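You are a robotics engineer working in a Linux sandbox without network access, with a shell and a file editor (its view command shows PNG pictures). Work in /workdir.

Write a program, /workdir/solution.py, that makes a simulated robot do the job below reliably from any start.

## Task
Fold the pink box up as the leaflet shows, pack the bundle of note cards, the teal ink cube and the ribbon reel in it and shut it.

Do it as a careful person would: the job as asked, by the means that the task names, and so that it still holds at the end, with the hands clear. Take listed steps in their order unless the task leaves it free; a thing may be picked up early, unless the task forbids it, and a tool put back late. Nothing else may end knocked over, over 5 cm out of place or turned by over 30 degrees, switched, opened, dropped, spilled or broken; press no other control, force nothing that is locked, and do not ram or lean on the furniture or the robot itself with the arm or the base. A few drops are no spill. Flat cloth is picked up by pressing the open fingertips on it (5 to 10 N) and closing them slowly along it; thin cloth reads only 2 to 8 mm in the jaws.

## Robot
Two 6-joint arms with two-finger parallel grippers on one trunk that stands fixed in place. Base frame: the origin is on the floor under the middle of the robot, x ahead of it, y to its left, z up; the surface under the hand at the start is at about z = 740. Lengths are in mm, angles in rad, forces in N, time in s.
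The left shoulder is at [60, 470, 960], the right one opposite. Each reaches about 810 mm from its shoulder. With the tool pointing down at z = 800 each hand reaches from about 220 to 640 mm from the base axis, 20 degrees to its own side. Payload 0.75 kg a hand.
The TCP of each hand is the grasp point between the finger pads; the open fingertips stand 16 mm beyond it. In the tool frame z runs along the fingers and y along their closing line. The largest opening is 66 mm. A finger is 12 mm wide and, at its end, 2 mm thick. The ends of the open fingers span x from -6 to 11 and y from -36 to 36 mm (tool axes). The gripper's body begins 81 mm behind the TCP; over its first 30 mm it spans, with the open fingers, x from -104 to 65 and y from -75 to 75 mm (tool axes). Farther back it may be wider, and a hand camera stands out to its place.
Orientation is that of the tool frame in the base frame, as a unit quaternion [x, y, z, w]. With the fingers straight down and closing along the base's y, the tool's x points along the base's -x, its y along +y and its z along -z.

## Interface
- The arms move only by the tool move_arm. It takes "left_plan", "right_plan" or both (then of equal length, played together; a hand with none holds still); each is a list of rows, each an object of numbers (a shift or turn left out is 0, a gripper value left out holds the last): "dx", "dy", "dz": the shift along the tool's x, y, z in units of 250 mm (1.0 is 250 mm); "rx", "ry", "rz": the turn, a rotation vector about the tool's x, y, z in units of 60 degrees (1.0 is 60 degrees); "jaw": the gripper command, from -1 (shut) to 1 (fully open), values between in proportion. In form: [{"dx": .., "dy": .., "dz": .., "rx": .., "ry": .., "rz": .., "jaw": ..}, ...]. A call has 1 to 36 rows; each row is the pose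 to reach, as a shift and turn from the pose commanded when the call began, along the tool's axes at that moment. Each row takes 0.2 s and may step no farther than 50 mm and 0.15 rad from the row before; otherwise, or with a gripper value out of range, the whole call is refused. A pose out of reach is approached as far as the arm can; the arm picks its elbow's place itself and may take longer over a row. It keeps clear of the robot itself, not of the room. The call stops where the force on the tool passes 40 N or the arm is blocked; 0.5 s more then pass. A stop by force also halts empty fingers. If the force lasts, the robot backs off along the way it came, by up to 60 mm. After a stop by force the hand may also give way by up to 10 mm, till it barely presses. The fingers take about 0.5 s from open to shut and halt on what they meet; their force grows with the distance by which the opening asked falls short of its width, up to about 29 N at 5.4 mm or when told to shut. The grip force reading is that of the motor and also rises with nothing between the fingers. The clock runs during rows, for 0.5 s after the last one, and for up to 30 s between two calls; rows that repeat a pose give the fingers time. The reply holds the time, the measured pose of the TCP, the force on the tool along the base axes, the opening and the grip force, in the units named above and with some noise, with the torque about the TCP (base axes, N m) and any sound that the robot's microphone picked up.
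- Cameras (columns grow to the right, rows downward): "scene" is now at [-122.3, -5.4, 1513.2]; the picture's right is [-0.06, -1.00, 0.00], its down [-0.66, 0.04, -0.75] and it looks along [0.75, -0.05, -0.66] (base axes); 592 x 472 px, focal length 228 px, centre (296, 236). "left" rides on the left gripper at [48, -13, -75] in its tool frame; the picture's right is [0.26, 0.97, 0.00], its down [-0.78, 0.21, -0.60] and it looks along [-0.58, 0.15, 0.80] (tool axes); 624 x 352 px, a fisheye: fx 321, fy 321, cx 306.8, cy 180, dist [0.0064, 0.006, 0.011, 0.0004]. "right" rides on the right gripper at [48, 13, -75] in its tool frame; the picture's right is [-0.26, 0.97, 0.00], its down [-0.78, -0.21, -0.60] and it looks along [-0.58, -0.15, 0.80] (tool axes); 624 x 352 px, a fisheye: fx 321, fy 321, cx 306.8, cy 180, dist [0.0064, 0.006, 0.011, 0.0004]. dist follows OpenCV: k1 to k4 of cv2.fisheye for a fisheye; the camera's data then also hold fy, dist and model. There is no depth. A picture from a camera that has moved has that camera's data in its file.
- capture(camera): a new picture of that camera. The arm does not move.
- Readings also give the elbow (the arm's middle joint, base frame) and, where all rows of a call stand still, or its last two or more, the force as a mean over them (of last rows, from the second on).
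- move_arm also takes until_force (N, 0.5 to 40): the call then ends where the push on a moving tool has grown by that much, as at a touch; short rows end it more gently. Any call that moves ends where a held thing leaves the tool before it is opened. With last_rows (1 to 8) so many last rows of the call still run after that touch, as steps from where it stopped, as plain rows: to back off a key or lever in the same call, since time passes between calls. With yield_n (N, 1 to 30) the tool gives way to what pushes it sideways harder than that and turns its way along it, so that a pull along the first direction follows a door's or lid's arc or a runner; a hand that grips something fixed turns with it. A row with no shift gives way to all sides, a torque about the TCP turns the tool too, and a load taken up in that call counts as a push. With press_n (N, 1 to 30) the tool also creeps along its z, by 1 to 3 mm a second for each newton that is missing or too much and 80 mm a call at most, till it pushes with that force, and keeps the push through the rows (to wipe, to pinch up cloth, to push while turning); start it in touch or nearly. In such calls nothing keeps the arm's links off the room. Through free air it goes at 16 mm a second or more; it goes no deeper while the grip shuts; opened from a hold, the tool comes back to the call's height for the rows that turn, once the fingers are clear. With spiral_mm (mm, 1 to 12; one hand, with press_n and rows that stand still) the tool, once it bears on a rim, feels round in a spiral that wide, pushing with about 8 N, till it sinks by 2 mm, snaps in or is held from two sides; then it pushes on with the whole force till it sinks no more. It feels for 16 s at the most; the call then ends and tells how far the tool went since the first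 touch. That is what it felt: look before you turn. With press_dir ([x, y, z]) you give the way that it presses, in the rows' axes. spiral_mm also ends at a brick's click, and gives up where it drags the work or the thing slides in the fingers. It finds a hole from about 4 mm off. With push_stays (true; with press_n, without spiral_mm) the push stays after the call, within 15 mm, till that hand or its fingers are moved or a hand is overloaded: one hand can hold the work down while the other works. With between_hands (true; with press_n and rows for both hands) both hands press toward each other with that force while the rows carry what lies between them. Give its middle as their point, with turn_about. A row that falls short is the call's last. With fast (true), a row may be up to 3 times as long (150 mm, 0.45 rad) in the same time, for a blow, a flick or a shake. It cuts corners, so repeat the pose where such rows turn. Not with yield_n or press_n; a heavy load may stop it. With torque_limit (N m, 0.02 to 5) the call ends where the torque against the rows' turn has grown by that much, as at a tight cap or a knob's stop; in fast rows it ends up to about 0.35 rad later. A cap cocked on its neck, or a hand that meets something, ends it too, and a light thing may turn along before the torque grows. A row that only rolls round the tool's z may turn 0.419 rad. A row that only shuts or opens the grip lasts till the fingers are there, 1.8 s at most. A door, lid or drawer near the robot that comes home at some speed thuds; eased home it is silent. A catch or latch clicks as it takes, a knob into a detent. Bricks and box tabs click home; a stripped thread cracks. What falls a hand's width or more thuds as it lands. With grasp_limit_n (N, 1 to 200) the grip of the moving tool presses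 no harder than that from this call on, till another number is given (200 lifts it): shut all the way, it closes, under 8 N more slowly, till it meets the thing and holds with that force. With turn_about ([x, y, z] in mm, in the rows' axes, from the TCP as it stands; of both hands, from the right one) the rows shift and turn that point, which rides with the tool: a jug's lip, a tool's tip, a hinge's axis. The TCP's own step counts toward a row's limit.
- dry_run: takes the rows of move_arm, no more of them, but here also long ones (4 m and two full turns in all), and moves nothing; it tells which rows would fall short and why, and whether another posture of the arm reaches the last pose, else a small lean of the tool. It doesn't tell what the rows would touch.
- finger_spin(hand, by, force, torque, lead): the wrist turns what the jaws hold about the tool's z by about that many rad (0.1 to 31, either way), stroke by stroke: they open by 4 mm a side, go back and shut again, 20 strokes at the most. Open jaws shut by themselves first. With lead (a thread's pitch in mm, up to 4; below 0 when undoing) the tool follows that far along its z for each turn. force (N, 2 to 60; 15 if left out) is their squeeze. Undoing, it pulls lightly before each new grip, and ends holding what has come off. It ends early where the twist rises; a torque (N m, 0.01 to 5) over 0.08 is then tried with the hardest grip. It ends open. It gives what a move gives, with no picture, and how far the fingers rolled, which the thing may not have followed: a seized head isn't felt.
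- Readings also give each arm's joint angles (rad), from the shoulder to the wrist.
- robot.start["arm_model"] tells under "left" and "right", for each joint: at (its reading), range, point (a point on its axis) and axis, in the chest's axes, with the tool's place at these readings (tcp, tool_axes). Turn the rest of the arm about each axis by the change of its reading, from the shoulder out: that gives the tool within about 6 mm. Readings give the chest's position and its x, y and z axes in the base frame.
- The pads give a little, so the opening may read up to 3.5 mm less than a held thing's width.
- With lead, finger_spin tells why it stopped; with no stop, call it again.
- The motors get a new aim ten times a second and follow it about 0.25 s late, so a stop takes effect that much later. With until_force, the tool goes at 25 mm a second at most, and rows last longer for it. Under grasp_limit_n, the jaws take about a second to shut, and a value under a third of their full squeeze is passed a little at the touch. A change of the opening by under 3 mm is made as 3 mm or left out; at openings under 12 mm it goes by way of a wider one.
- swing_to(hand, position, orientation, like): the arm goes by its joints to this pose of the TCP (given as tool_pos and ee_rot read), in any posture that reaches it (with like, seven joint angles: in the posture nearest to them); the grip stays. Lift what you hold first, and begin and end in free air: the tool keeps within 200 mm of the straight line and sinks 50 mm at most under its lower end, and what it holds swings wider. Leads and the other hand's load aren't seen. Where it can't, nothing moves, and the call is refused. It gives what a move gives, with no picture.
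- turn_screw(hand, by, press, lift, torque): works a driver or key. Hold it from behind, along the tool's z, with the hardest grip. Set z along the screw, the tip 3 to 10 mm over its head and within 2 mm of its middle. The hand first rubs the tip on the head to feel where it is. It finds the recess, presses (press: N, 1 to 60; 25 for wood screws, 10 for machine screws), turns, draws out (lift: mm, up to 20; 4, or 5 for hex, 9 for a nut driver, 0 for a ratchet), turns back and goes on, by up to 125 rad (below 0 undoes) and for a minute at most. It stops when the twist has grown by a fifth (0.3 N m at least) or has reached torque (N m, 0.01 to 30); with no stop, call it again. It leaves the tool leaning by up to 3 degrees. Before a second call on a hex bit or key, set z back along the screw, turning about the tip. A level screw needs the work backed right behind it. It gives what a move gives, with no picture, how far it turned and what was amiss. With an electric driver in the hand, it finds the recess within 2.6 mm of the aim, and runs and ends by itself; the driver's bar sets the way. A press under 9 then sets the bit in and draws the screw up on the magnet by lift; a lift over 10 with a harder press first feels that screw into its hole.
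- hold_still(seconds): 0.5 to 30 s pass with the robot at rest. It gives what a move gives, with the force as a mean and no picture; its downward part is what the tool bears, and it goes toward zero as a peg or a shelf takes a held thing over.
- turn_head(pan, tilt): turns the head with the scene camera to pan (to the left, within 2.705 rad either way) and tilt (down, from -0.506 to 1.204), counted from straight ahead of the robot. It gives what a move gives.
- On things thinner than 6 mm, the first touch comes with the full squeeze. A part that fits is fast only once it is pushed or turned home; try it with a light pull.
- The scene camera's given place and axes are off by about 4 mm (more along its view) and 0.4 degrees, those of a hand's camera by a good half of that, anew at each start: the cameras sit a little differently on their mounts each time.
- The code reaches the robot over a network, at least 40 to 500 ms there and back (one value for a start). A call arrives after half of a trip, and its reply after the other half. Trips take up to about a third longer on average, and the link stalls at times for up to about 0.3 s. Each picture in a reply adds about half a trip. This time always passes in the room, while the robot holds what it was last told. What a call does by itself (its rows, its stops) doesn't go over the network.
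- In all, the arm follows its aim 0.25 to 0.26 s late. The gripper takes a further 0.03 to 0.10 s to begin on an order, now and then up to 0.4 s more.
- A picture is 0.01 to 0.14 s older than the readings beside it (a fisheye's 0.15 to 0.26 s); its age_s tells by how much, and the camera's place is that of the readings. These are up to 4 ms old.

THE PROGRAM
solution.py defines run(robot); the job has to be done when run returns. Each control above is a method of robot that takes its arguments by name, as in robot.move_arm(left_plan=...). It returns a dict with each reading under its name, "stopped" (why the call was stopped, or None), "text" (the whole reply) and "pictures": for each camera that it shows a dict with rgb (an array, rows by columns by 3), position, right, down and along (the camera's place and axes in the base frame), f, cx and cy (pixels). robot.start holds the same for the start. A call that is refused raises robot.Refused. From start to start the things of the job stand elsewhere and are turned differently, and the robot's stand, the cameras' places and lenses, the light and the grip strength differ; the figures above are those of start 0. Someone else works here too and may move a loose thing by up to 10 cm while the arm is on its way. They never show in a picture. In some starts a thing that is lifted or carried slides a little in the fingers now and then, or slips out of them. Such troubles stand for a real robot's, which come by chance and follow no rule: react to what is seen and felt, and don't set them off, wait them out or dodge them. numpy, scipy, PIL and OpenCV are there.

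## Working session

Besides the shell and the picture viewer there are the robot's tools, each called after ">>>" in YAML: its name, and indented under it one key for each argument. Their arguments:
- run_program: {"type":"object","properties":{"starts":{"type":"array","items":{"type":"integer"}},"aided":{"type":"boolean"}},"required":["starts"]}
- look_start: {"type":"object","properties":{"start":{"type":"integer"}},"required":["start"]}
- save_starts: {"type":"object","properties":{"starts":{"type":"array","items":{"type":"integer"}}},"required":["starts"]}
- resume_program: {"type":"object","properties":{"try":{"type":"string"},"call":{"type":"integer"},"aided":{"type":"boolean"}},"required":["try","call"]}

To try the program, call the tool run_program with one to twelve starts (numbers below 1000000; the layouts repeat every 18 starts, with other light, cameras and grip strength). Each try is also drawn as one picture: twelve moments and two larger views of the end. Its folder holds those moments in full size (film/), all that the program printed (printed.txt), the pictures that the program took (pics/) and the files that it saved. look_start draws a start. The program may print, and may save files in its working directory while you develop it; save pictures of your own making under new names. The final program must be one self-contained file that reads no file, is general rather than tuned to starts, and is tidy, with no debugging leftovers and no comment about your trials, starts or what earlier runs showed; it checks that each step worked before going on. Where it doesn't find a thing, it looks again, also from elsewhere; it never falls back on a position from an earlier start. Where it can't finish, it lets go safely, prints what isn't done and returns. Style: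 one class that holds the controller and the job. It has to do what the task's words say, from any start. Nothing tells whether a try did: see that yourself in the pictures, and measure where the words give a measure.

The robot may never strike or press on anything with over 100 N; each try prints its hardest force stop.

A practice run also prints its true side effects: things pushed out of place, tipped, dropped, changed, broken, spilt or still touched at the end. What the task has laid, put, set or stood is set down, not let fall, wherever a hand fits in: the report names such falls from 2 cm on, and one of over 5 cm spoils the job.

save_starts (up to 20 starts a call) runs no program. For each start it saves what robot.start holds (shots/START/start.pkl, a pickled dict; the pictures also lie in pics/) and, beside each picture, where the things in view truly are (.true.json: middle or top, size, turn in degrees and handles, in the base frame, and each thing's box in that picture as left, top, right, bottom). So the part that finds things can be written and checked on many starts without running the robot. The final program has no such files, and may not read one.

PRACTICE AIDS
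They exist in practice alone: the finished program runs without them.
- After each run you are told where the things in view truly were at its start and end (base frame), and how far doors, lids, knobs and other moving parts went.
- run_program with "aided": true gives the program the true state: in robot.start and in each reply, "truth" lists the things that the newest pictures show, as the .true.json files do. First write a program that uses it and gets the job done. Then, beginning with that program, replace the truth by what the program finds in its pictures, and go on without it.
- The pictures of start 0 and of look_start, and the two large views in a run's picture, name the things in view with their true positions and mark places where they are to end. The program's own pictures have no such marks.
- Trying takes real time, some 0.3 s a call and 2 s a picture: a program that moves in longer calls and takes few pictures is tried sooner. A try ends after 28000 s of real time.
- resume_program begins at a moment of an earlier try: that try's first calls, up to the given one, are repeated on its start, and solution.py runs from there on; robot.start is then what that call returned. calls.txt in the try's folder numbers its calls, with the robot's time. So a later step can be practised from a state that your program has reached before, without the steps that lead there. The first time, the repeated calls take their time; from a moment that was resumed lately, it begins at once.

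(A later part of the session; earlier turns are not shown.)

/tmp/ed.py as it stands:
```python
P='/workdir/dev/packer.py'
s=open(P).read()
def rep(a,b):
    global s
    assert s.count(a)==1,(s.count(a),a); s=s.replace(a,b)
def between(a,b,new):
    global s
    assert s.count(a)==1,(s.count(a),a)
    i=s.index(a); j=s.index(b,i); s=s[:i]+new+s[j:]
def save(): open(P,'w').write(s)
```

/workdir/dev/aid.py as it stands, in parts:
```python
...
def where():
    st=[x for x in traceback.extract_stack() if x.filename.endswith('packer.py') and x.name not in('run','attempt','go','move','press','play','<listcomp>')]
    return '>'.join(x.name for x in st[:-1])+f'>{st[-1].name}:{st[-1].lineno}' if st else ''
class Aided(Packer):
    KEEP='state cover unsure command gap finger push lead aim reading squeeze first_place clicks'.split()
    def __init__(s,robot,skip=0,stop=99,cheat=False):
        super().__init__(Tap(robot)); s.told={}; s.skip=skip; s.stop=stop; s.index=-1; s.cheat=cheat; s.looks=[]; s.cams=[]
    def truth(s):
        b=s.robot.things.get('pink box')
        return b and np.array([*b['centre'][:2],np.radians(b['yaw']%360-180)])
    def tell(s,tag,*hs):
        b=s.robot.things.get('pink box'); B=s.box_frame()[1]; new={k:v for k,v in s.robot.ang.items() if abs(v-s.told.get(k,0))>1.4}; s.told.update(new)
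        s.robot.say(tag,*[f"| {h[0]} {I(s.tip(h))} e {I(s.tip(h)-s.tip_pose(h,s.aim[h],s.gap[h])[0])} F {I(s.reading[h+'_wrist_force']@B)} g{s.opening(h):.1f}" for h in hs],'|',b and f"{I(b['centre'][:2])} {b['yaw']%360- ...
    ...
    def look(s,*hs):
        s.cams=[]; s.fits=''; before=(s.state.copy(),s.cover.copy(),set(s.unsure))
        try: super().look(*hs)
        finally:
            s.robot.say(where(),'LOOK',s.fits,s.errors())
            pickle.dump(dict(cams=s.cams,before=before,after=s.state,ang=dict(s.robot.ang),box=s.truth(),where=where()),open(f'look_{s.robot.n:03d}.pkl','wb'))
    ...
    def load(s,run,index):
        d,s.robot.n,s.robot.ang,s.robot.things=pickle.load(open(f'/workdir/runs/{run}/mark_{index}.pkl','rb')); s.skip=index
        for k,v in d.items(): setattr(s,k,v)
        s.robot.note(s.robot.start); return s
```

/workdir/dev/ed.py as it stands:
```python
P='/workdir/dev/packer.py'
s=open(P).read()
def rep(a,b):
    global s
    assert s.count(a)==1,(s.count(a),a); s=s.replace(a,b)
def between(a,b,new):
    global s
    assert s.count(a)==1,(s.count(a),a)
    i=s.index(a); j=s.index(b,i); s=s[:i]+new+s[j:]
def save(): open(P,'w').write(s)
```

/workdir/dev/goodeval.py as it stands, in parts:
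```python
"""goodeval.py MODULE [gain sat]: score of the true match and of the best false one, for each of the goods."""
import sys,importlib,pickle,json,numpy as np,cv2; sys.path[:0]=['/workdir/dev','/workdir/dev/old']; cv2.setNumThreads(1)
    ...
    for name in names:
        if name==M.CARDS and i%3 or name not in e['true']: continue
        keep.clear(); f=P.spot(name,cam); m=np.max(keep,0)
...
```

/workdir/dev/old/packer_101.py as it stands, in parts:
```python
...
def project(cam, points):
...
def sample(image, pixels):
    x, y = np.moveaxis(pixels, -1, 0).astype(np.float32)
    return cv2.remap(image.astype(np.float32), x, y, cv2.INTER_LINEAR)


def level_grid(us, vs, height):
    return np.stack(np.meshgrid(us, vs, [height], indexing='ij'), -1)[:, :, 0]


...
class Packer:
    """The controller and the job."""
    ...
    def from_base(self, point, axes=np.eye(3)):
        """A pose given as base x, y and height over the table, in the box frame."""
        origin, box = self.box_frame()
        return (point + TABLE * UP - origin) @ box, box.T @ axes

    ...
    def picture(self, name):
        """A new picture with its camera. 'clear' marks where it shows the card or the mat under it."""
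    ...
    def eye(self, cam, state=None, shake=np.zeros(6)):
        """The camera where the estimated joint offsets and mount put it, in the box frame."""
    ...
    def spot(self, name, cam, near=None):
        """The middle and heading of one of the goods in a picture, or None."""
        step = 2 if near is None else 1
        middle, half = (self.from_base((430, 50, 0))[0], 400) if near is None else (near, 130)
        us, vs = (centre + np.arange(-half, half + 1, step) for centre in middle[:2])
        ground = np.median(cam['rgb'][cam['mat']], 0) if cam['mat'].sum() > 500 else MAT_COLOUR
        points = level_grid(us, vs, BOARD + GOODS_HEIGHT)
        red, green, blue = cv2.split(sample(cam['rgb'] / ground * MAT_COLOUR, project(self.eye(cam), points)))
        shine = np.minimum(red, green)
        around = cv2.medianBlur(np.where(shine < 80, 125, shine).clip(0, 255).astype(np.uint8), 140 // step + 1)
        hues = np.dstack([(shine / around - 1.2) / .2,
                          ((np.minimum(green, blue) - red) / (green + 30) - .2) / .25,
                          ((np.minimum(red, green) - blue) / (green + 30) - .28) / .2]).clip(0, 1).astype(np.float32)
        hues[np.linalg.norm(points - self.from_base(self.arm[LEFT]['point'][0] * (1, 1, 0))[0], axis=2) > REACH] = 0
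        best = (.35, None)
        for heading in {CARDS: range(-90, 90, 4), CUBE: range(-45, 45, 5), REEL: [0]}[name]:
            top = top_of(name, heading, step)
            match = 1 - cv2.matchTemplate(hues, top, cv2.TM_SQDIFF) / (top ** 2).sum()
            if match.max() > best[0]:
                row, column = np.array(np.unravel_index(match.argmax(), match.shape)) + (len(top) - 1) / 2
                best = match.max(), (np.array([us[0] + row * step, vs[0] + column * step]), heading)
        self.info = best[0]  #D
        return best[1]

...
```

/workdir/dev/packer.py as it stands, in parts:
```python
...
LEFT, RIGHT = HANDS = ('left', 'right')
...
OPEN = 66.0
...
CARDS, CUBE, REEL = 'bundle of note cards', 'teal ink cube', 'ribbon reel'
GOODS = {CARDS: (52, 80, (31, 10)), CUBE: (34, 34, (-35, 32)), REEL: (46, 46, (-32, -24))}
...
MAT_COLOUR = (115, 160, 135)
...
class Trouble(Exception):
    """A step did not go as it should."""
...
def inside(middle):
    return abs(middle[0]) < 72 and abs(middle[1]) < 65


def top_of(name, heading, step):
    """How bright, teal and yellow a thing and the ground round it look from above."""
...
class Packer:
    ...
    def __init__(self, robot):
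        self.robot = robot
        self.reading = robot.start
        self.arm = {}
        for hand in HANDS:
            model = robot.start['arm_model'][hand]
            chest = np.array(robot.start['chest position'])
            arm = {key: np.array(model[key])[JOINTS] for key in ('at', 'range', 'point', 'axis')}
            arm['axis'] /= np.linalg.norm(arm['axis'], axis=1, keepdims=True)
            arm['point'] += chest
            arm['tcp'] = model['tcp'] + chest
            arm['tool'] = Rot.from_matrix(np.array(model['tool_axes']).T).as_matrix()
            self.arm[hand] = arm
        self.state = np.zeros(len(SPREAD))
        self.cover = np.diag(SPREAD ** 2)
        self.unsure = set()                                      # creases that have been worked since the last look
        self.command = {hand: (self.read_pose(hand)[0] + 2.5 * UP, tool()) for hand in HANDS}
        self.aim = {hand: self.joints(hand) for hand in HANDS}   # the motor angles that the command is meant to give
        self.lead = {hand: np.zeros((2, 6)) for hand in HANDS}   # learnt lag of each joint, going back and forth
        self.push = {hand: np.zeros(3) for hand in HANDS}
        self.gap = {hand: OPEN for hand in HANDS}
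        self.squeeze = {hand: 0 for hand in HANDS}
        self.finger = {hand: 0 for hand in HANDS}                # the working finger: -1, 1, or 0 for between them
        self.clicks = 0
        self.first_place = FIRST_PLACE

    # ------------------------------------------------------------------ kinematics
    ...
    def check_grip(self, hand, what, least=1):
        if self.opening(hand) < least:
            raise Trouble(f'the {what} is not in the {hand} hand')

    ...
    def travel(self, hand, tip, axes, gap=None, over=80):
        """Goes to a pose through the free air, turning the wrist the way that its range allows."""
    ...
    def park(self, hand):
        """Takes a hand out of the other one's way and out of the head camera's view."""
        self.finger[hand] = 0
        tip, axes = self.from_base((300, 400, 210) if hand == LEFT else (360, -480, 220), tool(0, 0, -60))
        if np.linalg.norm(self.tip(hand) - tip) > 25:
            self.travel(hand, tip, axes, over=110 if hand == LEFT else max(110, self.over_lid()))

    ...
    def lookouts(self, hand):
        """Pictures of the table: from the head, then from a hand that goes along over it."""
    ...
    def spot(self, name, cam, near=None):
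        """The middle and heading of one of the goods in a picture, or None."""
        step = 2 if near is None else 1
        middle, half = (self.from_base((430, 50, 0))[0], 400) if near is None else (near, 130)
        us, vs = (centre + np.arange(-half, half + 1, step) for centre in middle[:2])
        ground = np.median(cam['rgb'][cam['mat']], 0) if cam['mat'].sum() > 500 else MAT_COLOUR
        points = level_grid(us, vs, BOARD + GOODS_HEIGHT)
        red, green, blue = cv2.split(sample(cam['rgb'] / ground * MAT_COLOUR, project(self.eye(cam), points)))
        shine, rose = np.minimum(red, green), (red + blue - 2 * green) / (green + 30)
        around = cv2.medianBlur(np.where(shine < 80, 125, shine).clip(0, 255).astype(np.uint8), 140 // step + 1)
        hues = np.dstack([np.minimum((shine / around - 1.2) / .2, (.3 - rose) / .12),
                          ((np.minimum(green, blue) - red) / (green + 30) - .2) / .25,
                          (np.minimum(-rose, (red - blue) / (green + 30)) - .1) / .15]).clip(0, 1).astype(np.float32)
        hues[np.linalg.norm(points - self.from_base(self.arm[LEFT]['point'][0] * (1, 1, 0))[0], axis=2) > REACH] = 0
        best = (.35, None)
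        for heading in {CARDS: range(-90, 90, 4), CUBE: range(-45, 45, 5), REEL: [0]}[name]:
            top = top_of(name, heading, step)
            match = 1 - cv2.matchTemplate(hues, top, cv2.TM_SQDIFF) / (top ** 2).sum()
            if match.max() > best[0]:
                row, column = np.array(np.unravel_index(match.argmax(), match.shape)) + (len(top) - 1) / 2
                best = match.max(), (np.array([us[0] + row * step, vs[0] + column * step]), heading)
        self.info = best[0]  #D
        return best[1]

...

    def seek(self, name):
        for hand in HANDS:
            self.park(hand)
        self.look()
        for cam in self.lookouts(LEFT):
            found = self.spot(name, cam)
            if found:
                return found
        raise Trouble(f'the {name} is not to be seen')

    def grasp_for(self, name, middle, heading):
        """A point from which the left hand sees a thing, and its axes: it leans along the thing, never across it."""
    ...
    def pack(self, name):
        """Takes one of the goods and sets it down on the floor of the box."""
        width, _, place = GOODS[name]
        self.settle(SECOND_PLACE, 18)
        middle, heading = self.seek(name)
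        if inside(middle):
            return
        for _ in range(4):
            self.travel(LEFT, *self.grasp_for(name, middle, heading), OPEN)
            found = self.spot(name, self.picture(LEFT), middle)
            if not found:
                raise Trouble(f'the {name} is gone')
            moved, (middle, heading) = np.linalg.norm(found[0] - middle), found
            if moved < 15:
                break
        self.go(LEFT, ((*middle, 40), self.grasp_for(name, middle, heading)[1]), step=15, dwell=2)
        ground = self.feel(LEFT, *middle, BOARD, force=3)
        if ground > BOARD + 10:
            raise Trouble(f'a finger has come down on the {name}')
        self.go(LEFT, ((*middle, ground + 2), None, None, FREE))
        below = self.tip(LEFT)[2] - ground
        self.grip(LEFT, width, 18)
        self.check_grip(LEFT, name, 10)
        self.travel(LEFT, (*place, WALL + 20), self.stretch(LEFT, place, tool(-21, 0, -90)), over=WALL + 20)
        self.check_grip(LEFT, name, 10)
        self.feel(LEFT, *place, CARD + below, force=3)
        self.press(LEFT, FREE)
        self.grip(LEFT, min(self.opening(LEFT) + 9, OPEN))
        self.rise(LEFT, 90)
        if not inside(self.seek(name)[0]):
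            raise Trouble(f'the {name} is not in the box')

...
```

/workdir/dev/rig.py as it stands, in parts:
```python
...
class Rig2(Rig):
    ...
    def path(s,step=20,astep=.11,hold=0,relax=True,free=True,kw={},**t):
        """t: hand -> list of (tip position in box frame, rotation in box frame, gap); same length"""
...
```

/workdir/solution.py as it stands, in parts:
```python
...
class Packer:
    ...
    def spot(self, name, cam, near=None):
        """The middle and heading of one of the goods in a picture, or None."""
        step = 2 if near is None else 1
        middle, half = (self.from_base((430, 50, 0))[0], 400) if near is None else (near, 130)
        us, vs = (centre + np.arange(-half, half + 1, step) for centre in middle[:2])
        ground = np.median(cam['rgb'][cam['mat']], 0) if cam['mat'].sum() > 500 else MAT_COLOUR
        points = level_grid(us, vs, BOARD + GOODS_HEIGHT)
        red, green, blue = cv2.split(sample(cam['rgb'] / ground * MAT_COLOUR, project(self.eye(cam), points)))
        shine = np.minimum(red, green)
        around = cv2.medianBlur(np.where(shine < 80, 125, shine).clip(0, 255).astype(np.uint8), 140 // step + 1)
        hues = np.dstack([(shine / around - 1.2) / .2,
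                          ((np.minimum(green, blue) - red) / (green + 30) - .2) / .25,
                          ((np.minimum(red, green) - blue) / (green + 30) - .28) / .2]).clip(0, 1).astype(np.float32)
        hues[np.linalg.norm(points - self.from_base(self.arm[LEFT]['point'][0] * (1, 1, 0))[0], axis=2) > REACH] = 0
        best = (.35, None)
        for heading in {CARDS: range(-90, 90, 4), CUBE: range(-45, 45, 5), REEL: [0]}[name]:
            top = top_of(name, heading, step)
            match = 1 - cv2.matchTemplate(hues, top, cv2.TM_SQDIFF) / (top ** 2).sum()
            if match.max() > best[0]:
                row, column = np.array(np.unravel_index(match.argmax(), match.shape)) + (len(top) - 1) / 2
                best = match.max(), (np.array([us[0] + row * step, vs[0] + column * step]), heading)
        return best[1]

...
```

```bash
cd /workdir/dev; cat > goodcol.py <<'E'
import sys,pickle,json,numpy as np,cv2; sys.path[:0]=['/workdir/dev','/workdir/dev/old']; cv2.setNumThreads(1)
from PIL import Image
import packer_101 as M
class R:
    start=pickle.load(open('/workdir/shots/0/start.pkl','rb'))
    def capture(s,camera):
        d=json.load(open(s.p[:-4]+'.json')); d['rgb']=np.array(Image.open(s.p).convert('RGB')); return {'pictures':{camera:d}}
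D=[e for k in (0,1) for e in pickle.load(open(f'/tmp/goodset{k}.pkl','rb'))]
out=[]
for e in D:
    r=R(); P=M.Packer(r); P.state=e['state']; r.p=e['f']; cam=P.picture('scene'); mid=P.from_base((430,50,0))[0]; us=np.arange(-400,401,2)
    pts=M.level_grid(us+mid[0],us+mid[1],25); ground=np.median(cam['rgb'][cam['mat']],0)
    top=M.sample(cam['rgb']/ground*M.MAT_COLOUR,M.project(P.eye(cam),pts))
    far=np.linalg.norm(pts-P.from_base(P.arm['left']['point'][0]*(1,1,0))[0],axis=2)>M.REACH
    out.append(dict(e,top=top.astype(np.float16),far=far,mid=mid,ground=ground))
pickle.dump(out,open('/tmp/tops.pkl','wb'))
import matplotlib; matplotlib.use('Agg')
E
python3 goodcol.py 2>&1 | tail -1; cat > /tmp/c.py <<'E'
import pickle,numpy as np,cv2
from PIL import Image
D=pickle.load(open('/tmp/tops.pkl','rb')); C={k:[] for k in ('board','yellow','ring','hole','floor','cards')}; tiles=[]
for e in D:
    t=e['top'].astype(np.float32); us=np.arange(-400,401,2); U,V=np.meshgrid(us+e['mid'][0],us+e['mid'][1],indexing='ij')
    c=e['true']['ribbon reel']; d=np.hypot(U-c[0],V-c[1]); g=t[...,1]; s=cv2.GaussianBlur(g,(0,0),5)-cv2.GaussianBlur(g,(0,0),1.2); s[d>12]=-99; j=np.unravel_index(s.argmax(),s.shape); d=np.hypot(U-U[j],V-V[j])
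    if s.max()<8: continue
    C['yellow'].append(np.median(t[(d>9)&(d<14)],0)); C['ring'].append(np.median(t[(d>18)&(d<21)],0)); C['hole'].append(t[j])
    b=(c+e['true']['teal ink cube'])/2; C['board'].append(np.median(t[np.hypot(U-b[0],V-b[1])<8],0)); C['floor'].append(np.median(t[np.hypot(U+45,V+30)<15],0))
    k=np.hypot(U-31,V-10)<25; x=np.median(t[k],0)
    if x[1]>1.3*C['floor'][-1][1]: C['cards'].append(x)
    tiles.append(t[j[0]-20:j[0]+20,j[1]-20:j[1]+20])
for k,v in C.items():
    r,g,b=np.array(v).T; P=lambda a,n=2:np.percentile(a,[0,5,50,95,100]).round(n)
    print(k,len(v),'g',P(g,0),'r/g',P(r/g),'b/g',P(b/g))
T=tiles[::3][:96]; T+=[T[0]*0]*(96-len(T)); Image.fromarray((np.vstack([np.hstack(T[i:i+16]) for i in range(0,96,16)])*.85).clip(0,255).astype(np.uint8)).resize((1280,480),Image.BICUBIC).save('/tmp/a.png')
E
python3 /tmp/c.py
```

```text
ModuleNotFoundError: No module named 'matplotlib'
board 289 g [ 79. 109. 137. 160. 175.] r/g [0.53 1.06 1.14 1.18 1.19] b/g [0.64 0.65 0.68 0.76 0.86]
yellow 289 g [140. 148. 210. 237. 244.] r/g [0.91 0.96 1.02 1.16 1.18] b/g [0.36 0.43 0.53 0.68 0.71]
ring 289 g [146. 153. 241. 270. 278.] r/g [0.87 0.89 0.97 1.15 1.17] b/g [0.65 0.67 0.78 0.81 0.84]
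hole 289 g [  1.  14.  47. 138. 160.] r/g [ 1.02  1.07  1.24  2.13 16.32] b/g [0.   0.   0.34 0.67 0.7 ]
floor 289 g [148. 154. 164. 224. 241.] r/g [0.89 1.01 1.23 1.26 1.28] b/g [0.5  0.57 1.03 1.05 1.06]
cards 161 g [233. 236. 257. 272. 277.] r/g [0.86 0.87 0.93 0.95 0.96] b/g [0.91 0.92 0.94 0.96 0.98]
```

View /tmp/a.png

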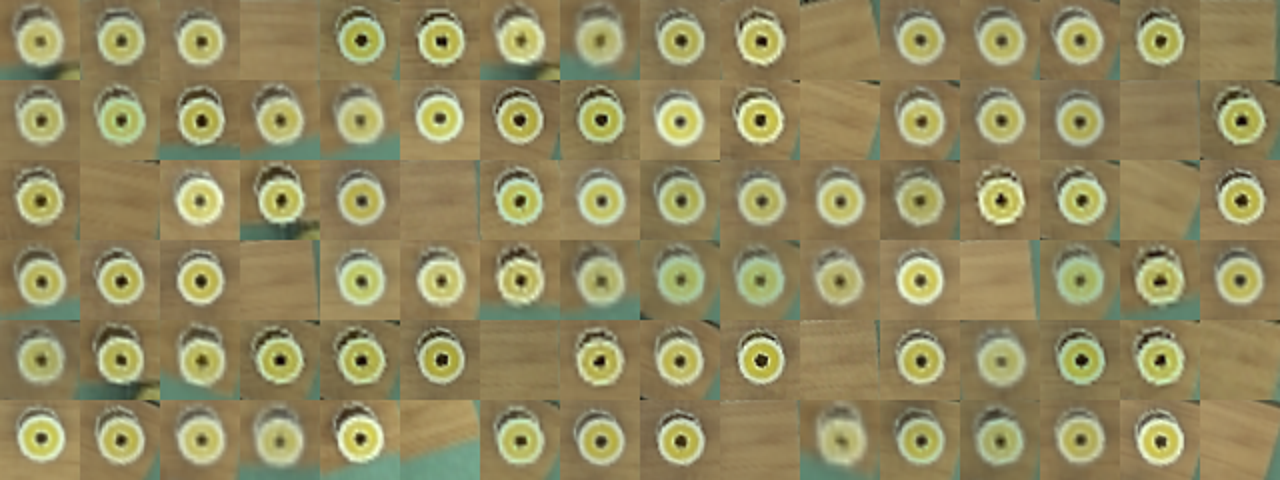

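```bash
cd /workdir/dev; cat > /tmp/v.py <<'E'
import sys,pickle,numpy as np,cv2; sys.path[:0]=['/workdir/dev']; cv2.setNumThreads(1)
from packer import *
D=pickle.load(open('/tmp/tops.pkl','rb'))
def old(red,green,blue):
    shine=np.minimum(red,green); around=cv2.medianBlur(np.where(shine<80,125,shine).clip(0,255).astype(np.uint8),71)
    return shine/around,((np.minimum(green,blue)-red)/(green+30)-.2)/.25,(red+blue-2*green)/(green+30),(red-blue)/(green+30),((np.minimum(red,green)-blue)/(green+30)-.28)/.2
V={'old':lambda s,t,r,w,y:[(s-1.2)/.2,t,y],
   'nopink':lambda s,t,r,w,y:[np.minimum((s-1.2)/.2,(.15-r)/.12),t,y],
   'y20':lambda s,t,r,w,y:[np.minimum((s-1.2)/.2,(.15-r)/.12),t,np.minimum((-r-.2)/.12,(w-.1)/.1)],
   'y23':lambda s,t,r,w,y:[np.minimum((s-1.2)/.2,(.15-r)/.12),t,np.minimum((-r-.23)/.15,(w-.15)/.15)],
   'y23w':lambda s,t,r,w,y:[np.minimum((s-1.3)/.2,(.15-r)/.12),t,np.minimum((-r-.23)/.15,(w-.15)/.15)],
   }
name=list(GOODS)[int(sys.argv[1])]; res={k:[] for k in V}; us=np.arange(-400,401,2)
for i,e in enumerate(D):
    if name==CARDS and i%4 or any(k in e['f'] for k in ('128/pics/459','163/pics/490','121/pics/508','114/pics/517','141/pics/632','110/pics/511','247/pics/548')): continue
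    F=old(*cv2.split(e['top'].astype(np.float32))); U,W=np.meshgrid(us+e['mid'][0],us+e['mid'][1],indexing='ij')
    spots=[np.hypot(U-c[0],W-c[1]) for c in (e['true'][name],GOODS[name][2])]
    for key,f in V.items():
        if name==CARDS and key=='y20': continue
        h=np.dstack(f(*F)).clip(0,1).astype(np.float32); h[e['far']]=0; ms=[]
        for a in {CARDS:range(-90,90,8),CUBE:range(-45,45,15),REEL:[0]}[name]:
            b=top_of(name,a,2); k=len(b)//2; ms.append(np.pad(1-cv2.matchTemplate(h,b,cv2.TM_SQDIFF)/(b**2).sum(),(k,len(b)-1-k),constant_values=-9))
        m=np.max(ms,0); k=int(np.argmax([m[s<14].max() for s in spots])); mm=np.where(spots[k]>55,m,-9); j=np.unravel_index(mm.argmax(),m.shape)
        res[key].append((m[spots[k]<14].max(),mm.max(),k,e['f'][14:-10].replace('/pics',''),int(U[j]),int(W[j])))
print(name)
for n,a in res.items():
    if not a: continue
    g,b=np.array([x[:2] for x in a]).T; print(n,len(a),'true',np.percentile(g,[0,2,10,50]).round(2),'false',np.percentile(b,[50,90,98,100]).round(2),'margin',np.percentile(g-b,[0,2,10,50]).round(2))
    print('     ',*['%.2f %.2f %d %s %d %d |'%x for x in sorted(a,key=lambda x:x[0]-x[1])[:3]])
E
export OMP_NUM_THREADS=1 OPENBLAS_NUM_THREADS=1; time (python3 /tmp/v.py 0 > /tmp/o1 & python3 /tmp/v.py 2 > /tmp/o2; wait); cat /tmp/o1 /tmp/o2
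```

```text
bundle of note cards
old 80 true [0.52 0.54 0.69 0.81] false [0.45 0.55 0.65 0.66] margin [0.03 0.06 0.17 0.35]
      0.59 0.56 1 085_start123/541 -27 178 | 0.70 0.65 0 097_start164/492 158 209 | 0.54 0.48 1 094_start138/521 -22 358 |
nopink 80 true [0.48 0.5  0.65 0.76] false [0.44 0.55 0.65 0.66] margin [-0.02  0.02  0.11  0.32]
      0.55 0.56 1 085_start123/541 -27 178 | 0.66 0.65 0 097_start164/492 158 209 | 0.51 0.48 1 094_start138/521 -22 358 |
y23 80 true [0.46 0.47 0.65 0.76] false [0.41 0.53 0.58 0.62] margin [-0.03  0.02  0.11  0.35]
      0.53 0.56 1 085_start123/541 -27 178 | 0.48 0.47 1 094_start138/521 -22 358 | 0.54 0.51 1 085_start125/500 -51 212 |
y23w 80 true [0.46 0.48 0.7  0.78] false [0.37 0.49 0.52 0.63] margin [0.09 0.13 0.26 0.41]
      0.46 0.37 1 085_start121/548 301 59 | 0.49 0.39 1 094_start138/521 295 152 | 0.77 0.63 1 101_start227/496 296 66 |
ribbon reel
old 317 true [0.45 0.54 0.62 0.75] false [0.43 0.48 0.51 0.56] margin [-0.11  0.1   0.2   0.33]
      0.45 0.56 0 101_start165/578 -56 -28 | 0.45 0.44 0 101_start165/538 327 288 | 0.46 0.42 0 101_start165/558 388 200 |
nopink 317 true [0.45 0.54 0.62 0.75] false [0.42 0.47 0.5  0.54] margin [0.01 0.1  0.2  0.33]
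      0.45 0.44 0 101_start165/538 327 288 | 0.45 0.41 0 101_start165/578 327 289 | 0.46 0.42 0 101_start165/558 388 200 |
y20 317 true [0.61 0.63 0.65 0.76] false [0.36 0.41 0.43 0.45] margin [0.21 0.25 0.32 0.43]
      0.62 0.41 0 094_start138/503 200 325 | 0.62 0.41 0 087_start138/532 199 331 | 0.61 0.39 0 087_start138/511 201 328 |
y23 317 true [0.56 0.68 0.72 0.79] false [0.37 0.42 0.44 0.46] margin [0.15 0.31 0.36 0.45]
      0.56 0.41 0 101_start165/578 33 213 | 0.58 0.40 0 101_start165/558 34 212 | 0.66 0.41 0 084_start111/441 38 212 |
y23w 317 true [0.7  0.78 0.8  0.85] false [0.19 0.26 0.36 0.38] margin [0.48 0.51 0.56 0.66]
      0.82 0.35 1 083_start25/637 17 164 | 0.86 0.38 1 084_start114/555 10 209 | 0.83 0.34 0 101_start247/513 33 -5 |
real	4m1.535s
user	4m18.305s
sys	0m4.394s
```

```bash
cd /workdir/dev; cp old/packer_101.py packer.py; cat > /tmp/e.py <<'E'
from ed import *
rep("""        hues = np.dstack([(shine / around - 1.2) / .2,
                          ((np.minimum(green, blue) - red) / (green + 30) - .2) / .25,
                          ((np.minimum(red, green) - blue) / (green + 30) - .28) / .2]).clip(0, 1).astype(np.float32)
""","""        rose, warm, teal = np.array([red + blue - 2 * green, red - blue, np.minimum(green, blue) - red]) / (green + 30)
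        hues = np.dstack([np.minimum((shine / around - 1.3) / .2, (.15 - rose) / .12), (teal - .2) / .25,
                          np.minimum(-rose - .23, warm - .15) / .15]).clip(0, 1).astype(np.float32)
""")
save()
E
PYTHONPATH=. python3 /tmp/e.py; cat > goodnear.py <<'E'
import sys,pickle,json,numpy as np,cv2; sys.path[:0]=['/workdir/dev','/workdir/dev/old']; cv2.setNumThreads(1)
from PIL import Image
import packer_101 as A, packer as B
class R:
    start=pickle.load(open('/workdir/shots/0/start.pkl','rb'))
    def capture(s,camera):
        d=json.load(open(s.p[:-4]+'.json')); d['rgb']=np.array(Image.open(s.p).convert('RGB')); return {'pictures':{camera:d}}
D=pickle.load(open(f'/tmp/goodset{sys.argv[1]}.pkl','rb')); out=[]
for e in D:
    if not e['left']: continue
    row=[]
    for M in (A,B):
        r=R(); P=M.Packer(r); P.state=e['state']; r.p=e['left']; cam=P.picture('left'); eye=P.eye(cam)
        pos,ax=eye['position'],eye['axes'][:,2]; hit=(pos+ax*(25-pos[2])/ax[2])[:2]
        name=min(e['true'],key=lambda k:np.linalg.norm(e['true'][k]-hit)) if not row else name
        f=P.spot(name,cam,e['true'][name]); row.append((f,P.info))
    out.append((name,e['left'][14:],row))
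pickle.dump(out,open(f'/tmp/near{sys.argv[1]}.pkl','wb'))
E
export OMP_NUM_THREADS=1 OPENBLAS_NUM_THREADS=1; time (python3 goodnear.py 0 & python3 goodnear.py 1; wait); python3 - <<'E'
import pickle,numpy as np
D=[x for k in (0,1) for x in pickle.load(open(f'/tmp/near{k}.pkl','rb'))]
for n in sorted({x[0] for x in D}):
    a=[x for x in D if x[0]==n]; P=lambda v:np.percentile(v,[0,2,10,50,90,100]).round(2)
    print(n,len(a),'old',P([x[2][0][1] for x in a]),'new',P([x[2][1][1] for x in a]))
    b=[x for x in a if x[2][0][0] and x[2][1][0]]
    print('   shift',P([np.linalg.norm(x[2][0][0][0]-x[2][1][0][0]) for x in b]),'turn',P([abs((x[2][0][0][1]-x[2][1][0][1]+45)%90-45) for x in b]))
    print('   ',[(x[1],round(float(x[2][0][1]),2),round(float(x[2][1][1]),2)) for x in sorted(a,key=lambda x:x[2][1][1])[:4]])
E
```

```text
bundle of note cards 129 old [0.35 0.35 0.39 0.68 0.79 0.82] new [0.35 0.35 0.35 0.63 0.81 0.82]
   shift [0. 0. 0. 0. 1. 2.] turn [0. 0. 0. 0. 0. 4.]
    [('083_start25/pics/601_left.png', 0.35, 0.35), ('083_start27/pics/502_left.png', 0.35, 0.35), ('083_start29/pics/458_left.png', 0.52, 0.35), ('083_start34/pics/466_left.png', 0.57, 0.35)]
ribbon reel 35 old [0.38 0.42 0.54 0.73 0.79 0.81] new [0.42 0.44 0.5  0.72 0.8  0.82]
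   shift [0. 0. 0. 0. 0. 1.] turn [0. 0. 0. 0. 0. 0.]
    [('101_start247/pics/515_left.png', 0.38, 0.42), ('083_start19/pics/471_left.png', 0.52, 0.45), ('087_start139/pics/489_left.png', 0.44, 0.48), ('084_start109/pics/486_left.png', 0.58, 0.49)]
teal ink cube 81 old [0.35 0.35 0.35 0.35 0.76 0.88] new [0.35 0.35 0.35 0.35 0.78 0.9 ]
   shift [0.   0.   0.   0.   1.   1.41] turn [ 0.  0.  0.  0.  0. 10.]
    [('083_start25/pics/621_left.png', 0.35, 0.35), ('083_start27/pics/522_left.png', 0.35, 0.35), ('083_start29/pics/478_left.png', 0.35, 0.35), ('083_start34/pics/486_left.png', 0.35, 0.35)]
real	1m35.075s
user	2m32.366s
sys	0m1.828s
```

```bash
cd /workdir/dev; python3 - <<'E'
s=open('goodnear.py').read()
s=s.replace("    row=[]\n","    row=[]; r=R(); P=B.Packer(r); P.state=e['state']; r.p=e['f']; cam=P.picture('scene')\n    name=B.REEL if (f:=P.spot(B.CUBE,cam,(0,0))) and B.inside(f[0]) else B.CUBE if (f:=P.spot(B.CARDS,cam,(0,0))) and B.inside(f[0]) else B.CARDS\n    if name not in e['true']: continue\n")
s=s.replace("        name=min(e['true'],key=lambda k:np.linalg.norm(e['true'][k]-hit)) if not row else name\n","")
open('goodnear.py','w').write(s)
E
export OMP_NUM_THREADS=1 OPENBLAS_NUM_THREADS=1; time (python3 goodnear.py 0 & python3 goodnear.py 1; wait); cat > /tmp/n.py <<'E'
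import pickle,numpy as np
D=[x for k in (0,1) for x in pickle.load(open(f'/tmp/near{k}.pkl','rb'))]
for n in sorted({x[0] for x in D}):
    a=[x for x in D if x[0]==n]; P=lambda v:np.percentile(v,[0,2,10,50,90,100]).round(2)
    print(n,len(a),'old',P([x[2][0][1] for x in a]),'new',P([x[2][1][1] for x in a]))
    b=[x for x in a if x[2][0][0] and x[2][1][0]]
    print('   shift',P([np.linalg.norm(x[2][0][0][0]-x[2][1][0][0]) for x in b]),'turn',P([abs((x[2][0][0][1]-x[2][1][0][1]+45)%90-45) for x in b]))
    print('   ',[(x[1],round(float(x[2][0][1]),2),round(float(x[2][1][1]),2)) for x in sorted(a,key=lambda x:x[2][1][1])[:4]])
E
python3 /tmp/n.py
```

```text
bundle of note cards 82 old [0.5  0.56 0.66 0.77 0.79 0.82] new [0.57 0.62 0.69 0.8  0.81 0.83]
   shift [0. 0. 0. 0. 1. 2.] turn [0. 0. 0. 0. 0. 4.]
    [('101_start247/pics/495_left.png', 0.5, 0.57), ('087_start139/pics/469_left.png', 0.55, 0.6), ('085_start128/pics/461_left.png', 0.56, 0.62), ('101_start216/pics/517_left.png', 0.77, 0.63)]
ribbon reel 81 old [0.59 0.61 0.64 0.75 0.79 0.81] new [0.35 0.5  0.69 0.77 0.81 0.82]
   shift [0.   0.   0.   0.   1.   1.41] turn [0. 0. 0. 0. 0. 0.]
    [('085_start114/pics/503_left.png', 0.67, 0.35), ('084_start114/pics/539_left.png', 0.75, 0.49), ('101_start216/pics/558_left.png', 0.71, 0.5), ('087_start153/pics/559_left.png', 0.66, 0.66)]
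teal ink cube 82 old [0.76 0.78 0.8  0.87 0.9  0.91] new [0.77 0.79 0.82 0.88 0.91 0.92]
   shift [0. 0. 0. 0. 0. 1.] turn [0. 0. 0. 0. 0. 0.]
    [('085_start121/pics/510_left.png', 0.76, 0.77), ('087_start151/pics/517_left.png', 0.78, 0.79), ('084_start117/pics/514_left.png', 0.78, 0.79), ('087_start153/pics/538_left.png', 0.79, 0.79)]
real	2m14.813s
user	3m49.036s
sys	0m2.265s
```

```bash
cd /workdir/dev; cat > /tmp/s.py <<'E'
import sys,pickle,json,numpy as np,cv2; sys.path[:0]=['/workdir/dev','/workdir/dev/old']
from PIL import Image
import packer_101 as A, packer as B
class R:
    start=pickle.load(open('/workdir/shots/0/start.pkl','rb'))
    def capture(s,camera):
        d=json.load(open(s.p[:-4]+'.json')); d['rgb']=np.array(Image.open(s.p).convert('RGB')); return {'pictures':{camera:d}}
D=[e for k in (0,1) for e in pickle.load(open(f'/tmp/goodset{k}.pkl','rb'))]; cols=[]
keep=[]; mt=cv2.matchTemplate
def spy(a,b,c): keep.append(a); return mt(a,b,c)
cv2.matchTemplate=spy
for e in D:
    if e['left'] and any(k in e['left'] for k in ('085_start114/pics/503','084_start114/pics/539','101_start216/pics/558','087_start153/pics/559')):
        col=[]
        for M in (A,B):
            r=R(); P=M.Packer(r); P.state=e['state']; r.p=e['left']; cam=P.picture('left'); c=e['true'][B.REEL]; P.spot(B.REEL,cam,c)
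            if not col: us=np.arange(-130,131); col.append(M.sample(cam['rgb'],M.project(P.eye(cam),M.level_grid(us+c[0],us+c[1],25))))
            col.append(keep[-1]*255)
        g=np.median(cam['rgb'][cam['mat']],0); print(e['left'][14:],g,cam['mat'].sum())
        cols.append(np.vstack(col))
Image.fromarray(np.hstack(cols).clip(0,255).astype(np.uint8)).save('/tmp/a.png')
E
python3 /tmp/s.py
```

```text
087_start153/pics/559_left.png [145. 170. 156.] 69301
084_start114/pics/539_left.png [168. 201. 182.] 64673
085_start114/pics/503_left.png [175. 210. 189.] 66290
101_start216/pics/558_left.png [164. 195. 167.] 72699
```

View /tmp/a.png

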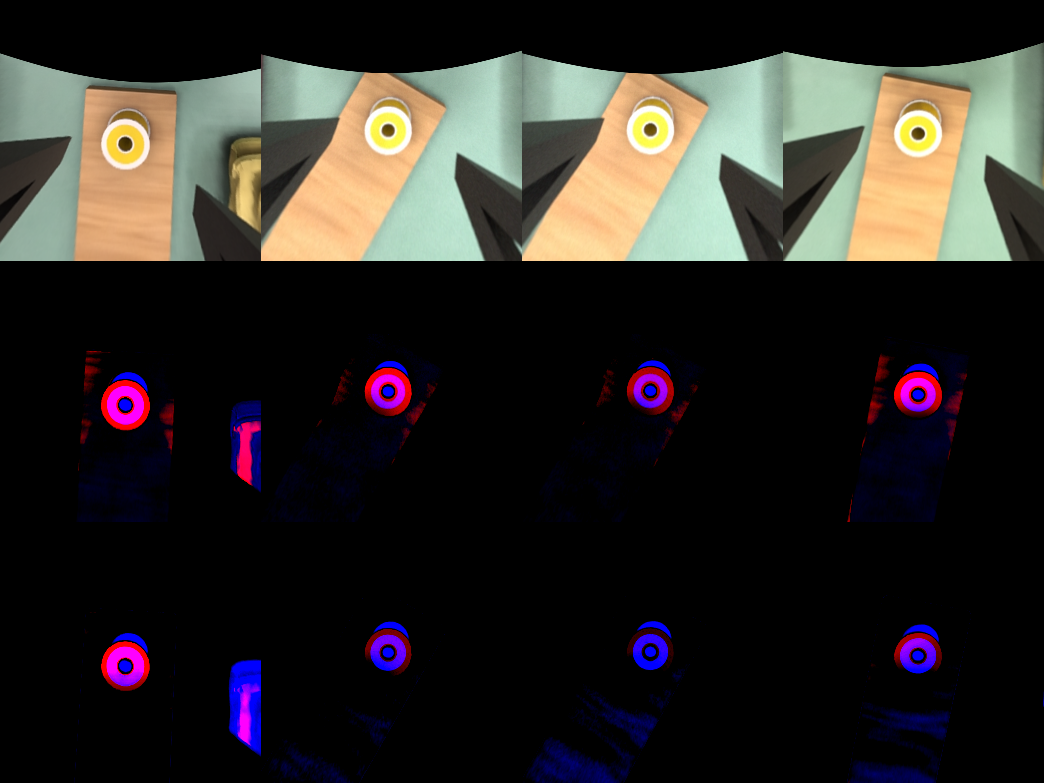

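```bash
cd /workdir/dev; cat > /tmp/e.py <<'E'
from ed import *
rep("""        ground = np.median(cam['rgb'][cam['mat']], 0) if cam['mat'].sum() > 500 else MAT_COLOUR
""","""        gain = np.divide(MAT_COLOUR, np.median(cam['rgb'][cam['mat']], 0) if cam['mat'].sum() > 500 else MAT_COLOUR)
""")
rep("sample(cam['rgb'] / ground * MAT_COLOUR, project","sample(cam['rgb'] * gain, project")
rep("""        rose, warm, teal = np.array(""","""        bright = (shine - around) / np.clip(255 * gain[:2].min() - around, 20, around / 2)
        rose, warm, teal = np.array(""")
rep("np.minimum((shine / around - 1.3) / .2, (.15 - rose) / .12)","np.minimum((bright - .6) / .4, (.15 - rose) / .12)")
rep("        best = (.35, None)\n","        best = (.42, None)\n")
rep("""    def seek(self, name):
        for hand in HANDS:
            self.park(hand)
        self.look()
        for cam in self.lookouts(LEFT):
            found = self.spot(name, cam)
            if found:
                return found
        raise Trouble(f'the {name} is not to be seen')
""","""    def seek(self, name, in_box):
        \"\"\"Looks for one of the goods in the box or outside it; None if it is not seen there.\"\"\"
        for hand in HANDS:
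            self.park(hand)
        self.look()
        for cam in self.lookouts(LEFT):
            found = self.spot(name, cam, (0, 0) if in_box else None)
            if found and inside(found[0]) == in_box:
                return found
        return None
""")
rep("""        middle, heading = self.seek(name)
        if inside(middle):
            return
        for _ in range(4):
            self.travel(LEFT, *self.grasp_for(name, middle, heading), OPEN)
""","""        if name in self.taken and self.seek(name, in_box=True):
            return
        found = self.seek(name, in_box=False)
        if not found:
            raise Trouble(f'the {name} is not to be seen')
        middle, heading = found
        for _ in range(4):
            self.travel(LEFT, *self.grasp_for(name, middle, heading), OPEN)
""")
rep("""        self.check_grip(LEFT, name, 10)
        self.travel(LEFT, (*place""","""        self.check_grip(LEFT, name, 10)
        self.taken.add(name)
        self.travel(LEFT, (*place""")
rep("        if not inside(self.seek(name)[0]):\n","        if not self.seek(name, in_box=True):\n")
rep("""        self.clicks = 0
""","""        self.clicks = 0
        self.taken = set()                                       # the goods that have been in the hand
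""")
save()
E
PYTHONPATH=. python3 /tmp/e.py; sed -i "s/squeeze first_place clicks'/squeeze first_place clicks taken'/" aid.py
python3 - <<'E'
s=open('goodeval.py').read()
s=s.replace("        if name==M.CARDS and i%3 or name","        if any(k in e['f'] for k in ('128/pics/459','163/pics/490','121/pics/508','114/pics/517','141/pics/632','110/pics/511','247/pics/548')): continue\n        if name!=M.REEL and i%3 or name")
s=s.replace("    for x in sorted(a,","    print('    true outside',min(x[0] for x in a if not x[2]),'inside',np.percentile([x[0] for x in a if x[2]],[0,5,20]).round(2),'false inside',max([x[1] for x in a if M.inside(x[4:])]+[0]))\n    for x in sorted(a,")
open('goodeval.py','w').write(s)
E
export OMP_NUM_THREADS=1 OPENBLAS_NUM_THREADS=1; time (python3 goodeval.py packer > /tmp/o2 & python3 goodnear.py 0; python3 goodnear.py 1; wait); cat /tmp/o2; python3 /tmp/n.py
```

```text
bundle of note cards 105 true [0.4  0.46 0.52 0.78] false [0.37 0.48 0.51 0.62] margin [-0.08  0.03  0.14  0.39]
    true outside 0.77488303 inside [0.4  0.48 0.53] false inside 0
    0.40 0.48 1 083_start22/490_scene.png 347 107
    0.48 0.50 1 094_start134/514_scene.png 353 104
    0.48 0.45 1 087_start150/657_scene.png 298 53
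    0.48 0.44 1 083_start29/494_scene.png 299 61
teal ink cube 105 true [0.81 0.85 0.89 0.92] false [0.   0.   0.04 0.04] margin [0.81 0.84 0.89 0.92]
    true outside 0.8073224 inside [0.85 0.87 0.91] false inside 0
    0.81 0.00 0 094_start141/576_scene.png -280 -235
    0.81 0.00 0 087_start141/552_scene.png -278 -230
    0.88 0.04 1 087_start138/551_scene.png 390 153
    0.85 0.00 1 083_start32/542_scene.png -297 -240
ribbon reel 317 true [0.7  0.78 0.8  0.85] false [0.19 0.26 0.36 0.38] margin [0.48 0.51 0.56 0.66]
    true outside 0.69962376 inside [0.79 0.81 0.84] false inside 0.17372495
    0.82 0.35 1 083_start25/637_scene.png 17 164
    0.85 0.38 1 084_start114/555_scene.png 10 209
    0.73 0.24 0 101_start165/578_scene.png 31 215
    0.86 0.36 1 097_start168/528_scene.png 13 215
bundle of note cards 82 old [0.5  0.56 0.66 0.77 0.79 0.82] new [0.57 0.62 0.7  0.8  0.82 0.84]
   shift [0. 0. 0. 0. 1. 2.] turn [0. 0. 0. 0. 0. 4.]
    [('101_start247/pics/495_left.png', 0.5, 0.57), ('087_start139/pics/469_left.png', 0.55, 0.6), ('085_start128/pics/461_left.png', 0.56, 0.62), ('085_start121/pics/474_left.png', 0.58, 0.64)]
ribbon reel 81 old [0.59 0.61 0.64 0.75 0.79 0.81] new [0.65 0.66 0.7  0.77 0.81 0.82]
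   shift [0. 0. 0. 0. 1. 1.] turn [0. 0. 0. 0. 0. 0.]
    [('087_start153/pics/559_left.png', 0.66, 0.65), ('094_start133/pics/545_left.png', 0.63, 0.66), ('084_start117/pics/534_left.png', 0.65, 0.67), ('087_start154/pics/528_left.png', 0.65, 0.67)]
teal ink cube 82 old [0.76 0.78 0.8  0.87 0.9  0.91] new [0.77 0.79 0.82 0.88 0.91 0.92]
   shift [0. 0. 0. 0. 0. 1.] turn [0. 0. 0. 0. 0. 0.]
    [('085_start121/pics/510_left.png', 0.76, 0.77), ('087_start151/pics/517_left.png', 0.78, 0.79), ('084_start117/pics/514_left.png', 0.78, 0.79), ('087_start153/pics/538_left.png', 0.79, 0.79)]
real	4m35.784s
user	7m28.378s
sys	0m3.235s
```

```bash
cd /workdir/dev; cat > /tmp/e.py <<'E'
from ed import *
s0=open('packer.py').read(); i=s0.index("        shine = np.minimum(red, green)"); j=s0.index("        hues = np.dstack([np.minimum((bright")
rep(s0[i:j],"""        rose, warm, teal = np.array([red + blue - 2 * green, red - blue, np.minimum(green, blue) - red]) / (green + 30)
        shine = np.minimum(red, green)
        plain = np.where((shine < 80) | (rose > .15), 125, shine)
        around = cv2.medianBlur(plain.clip(0, 255).astype(np.uint8), 140 // step + 1)
        bright = (shine - around) / np.clip(255 * gain[:2].min() - around, 20, around / 2)
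""")
save()
E
PYTHONPATH=. python3 /tmp/e.py; grep -n "def spot" -A27 packer.py
export OMP_NUM_THREADS=1 OPENBLAS_NUM_THREADS=1; time (python3 goodeval.py packer > /tmp/o2 & python3 goodeval.py packer 1.2 .85 > /tmp/o1; wait); cat /tmp/o2; echo; cat /tmp/o1
```

```text
678:    def spot(self, name, cam, near=None):
679-        """The middle and heading of one of the goods in a picture, or None."""
680-        step = 2 if near is None else 1
681-        middle, half = (self.from_base((430, 50, 0))[0], 400) if near is None else (near, 130)
682-        us, vs = (centre + np.arange(-half, half + 1, step) for centre in middle[:2])
683-        gain = np.divide(MAT_COLOUR, np.median(cam['rgb'][cam['mat']], 0) if cam['mat'].sum() > 500 else MAT_COLOUR)
684-        points = level_grid(us, vs, BOARD + GOODS_HEIGHT)
685-        red, green, blue = cv2.split(sample(cam['rgb'] * gain, project(self.eye(cam), points)))
686-        rose, warm, teal = np.array([red + blue - 2 * green, red - blue, np.minimum(green, blue) - red]) / (green + 30)
687-        shine = np.minimum(red, green)
688-        plain = np.where((shine < 80) | (rose > .15), 125, shine)
689-        around = cv2.medianBlur(plain.clip(0, 255).astype(np.uint8), 140 // step + 1)
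690-        bright = (shine - around) / np.clip(255 * gain[:2].min() - around, 20, around / 2)
691-        hues = np.dstack([np.minimum((bright - .6) / .4, (.15 - rose) / .12), (teal - .2) / .25,
692-                          np.minimum(-rose - .23, warm - .15) / .15]).clip(0, 1).astype(np.float32)
693-        hues[np.linalg.norm(points - self.from_base(self.arm[LEFT]['point'][0] * (1, 1, 0))[0], axis=2) > REACH] = 0
694-        best = (.42, None)
695-        for heading in {CARDS: range(-90, 90, 4), CUBE: range(-45, 45, 5), REEL: [0]}[name]:
696-            top = top_of(name, heading, step)
697-            match = 1 - cv2.matchTemplate(hues, top, cv2.TM_SQDIFF) / (top ** 2).sum()
698-            if match.max() > best[0]:
699-                row, column = np.array(np.unravel_index(match.argmax(), match.shape)) + (len(top) - 1) / 2
700-                best = match.max(), (np.array([us[0] + row * step, vs[0] + column * step]), heading)
701-        self.info = best[0]  #D
702-        return best[1]
703-
704-    def free_to(self):
705-        """How far to the left (base y) the mat is bare ahead of the box's first place."""
bundle of note cards 105 true [0.39 0.47 0.52 0.78] false [0.37 0.48 0.51 0.62] margin [-0.09  0.03  0.14  0.39]
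    true outside 0.77488303 inside [0.39 0.47 0.53] false inside 0
    0.39 0.48 1 083_start22/490_scene.png 347 107
    0.48 0.50 1 094_start134/514_scene.png 353 104
    0.48 0.45 1 087_start150/657_scene.png 298 53
    0.48 0.44 1 083_start29/494_scene.png 299 61
teal ink cube 105 true [0.81 0.84 0.89 0.92] false [0.   0.   0.04 0.04] margin [0.81 0.84 0.89 0.92]
    true outside 0.8073224 inside [0.84 0.88 0.91] false inside 0
    0.81 0.00 0 094_start141/576_scene.png -280 -235
    0.81 0.00 0 087_start141/552_scene.png -278 -230
    0.84 0.00 1 083_start32/542_scene.png -297 -240
    0.88 0.04 1 087_start138/551_scene.png 390 153
ribbon reel 317 true [0.7  0.78 0.8  0.85] false [0.19 0.26 0.36 0.38] margin [0.47 0.51 0.56 0.66]
    true outside 0.69962376 inside [0.79 0.81 0.84] false inside 0.18009144
    0.84 0.38 1 084_start114/555_scene.png 10 209
    0.82 0.35 1 083_start25/637_scene.png 17 164
    0.73 0.24 0 101_start165/578_scene.png 31 215
    0.86 0.36 1 097_start168/528_scene.png 13 215

bundle of note cards 105 true [0.5  0.52 0.57 0.81] false [0.37 0.5  0.63 0.75] margin [0.03 0.04 0.17 0.41]
    true outside 0.8070255 inside [0.5  0.53 0.58] false inside 0.75101006
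    0.52 0.49 1 083_start22/490_scene.png 349 107
    0.53 0.49 1 101_start232/500_scene.png 3 185
    0.53 0.50 1 094_start134/514_scene.png 353 104
    0.57 0.50 1 083_start29/494_scene.png 301 63
teal ink cube 105 true [0.77 0.78 0.82 0.88] false [0.   0.17 0.24 0.31] margin [0.56 0.58 0.66 0.87]
    true outside 0.7745227 inside [0.8  0.81 0.84] false inside 0
    0.80 0.24 1 094_start135/583_scene.png 109 445
    0.88 0.31 1 097_start169/630_scene.png 48 456
    0.87 0.29 0 097_start169/572_scene.png 48 457
    0.77 0.19 0 085_start126/446_scene.png 104 504
ribbon reel 317 true [0.42 0.64 0.77 0.84] false [0.22 0.34 0.42 0.5 ] margin [0.15 0.26 0.48 0.61]
    true outside 0.63720953 inside [0.42 0.73 0.82] false inside 0.49501443
    0.65 0.50 0 084_start114/483_scene.png 16 -1
    0.62 0.47 1 084_start114/555_scene.png 12 211
    0.64 0.48 0 085_start114/459_scene.png 19 -2
    0.65 0.49 0 084_start114/537_scene.png -54 -26
real	4m35.458s
user	7m29.143s
sys	0m4.511s
```

```bash
cd /workdir/dev; cat > /tmp/e.py <<'E'
from ed import *
rep("""        plain = np.where((shine < 80) | (rose > .15), 125, shine)
        around = cv2.medianBlur(plain.clip(0, 255).astype(np.uint8), 140 // step + 1)
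""","""        around = cv2.medianBlur(np.where(shine < 80, 125, shine).clip(0, 255).astype(np.uint8), 140 // step + 1)
""")
save()
E
PYTHONPATH=. python3 /tmp/e.py; sed -i 's/s<14/s<28/; s/spots\[k\]<14/spots[k]<28/; s/spots\[k\]>55/spots[k]>62/' goodeval.py
export OMP_NUM_THREADS=1 OPENBLAS_NUM_THREADS=1; time (python3 goodeval.py packer > /tmp/o2 & python3 goodeval.py packer 1.2 .85 > /tmp/o1; wait); grep -v scene.png /tmp/o2; echo; grep -v scene.png /tmp/o1
```

```text
bundle of note cards 105 true [0.4  0.46 0.52 0.78] false [0.37 0.48 0.51 0.62] margin [-0.08  0.03  0.14  0.39]
    true outside 0.77488303 inside [0.4  0.48 0.53] false inside 0
teal ink cube 105 true [0.85 0.85 0.89 0.92] false [0.   0.   0.04 0.04] margin [0.84 0.85 0.89 0.92]
    true outside 0.86072385 inside [0.85 0.87 0.91] false inside 0
ribbon reel 317 true [0.7  0.78 0.8  0.85] false [0.19 0.26 0.36 0.38] margin [0.48 0.51 0.56 0.66]
    true outside 0.69962376 inside [0.79 0.81 0.84] false inside 0.17372495

bundle of note cards 105 true [0.5  0.52 0.57 0.81] false [0.37 0.5  0.63 0.75] margin [0.03 0.04 0.17 0.41]
    true outside 0.8072543 inside [0.5  0.53 0.58] false inside 0.74972725
teal ink cube 105 true [0.77 0.8  0.83 0.88] false [0.   0.17 0.24 0.31] margin [0.56 0.58 0.66 0.87]
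    true outside 0.7745227 inside [0.8  0.81 0.84] false inside 0
ribbon reel 317 true [0.42 0.64 0.77 0.84] false [0.22 0.34 0.42 0.5 ] margin [0.15 0.26 0.48 0.61]
    true outside 0.63720953 inside [0.42 0.73 0.82] false inside 0.49501443
real	4m31.188s
user	7m35.815s
sys	0m3.211s
```

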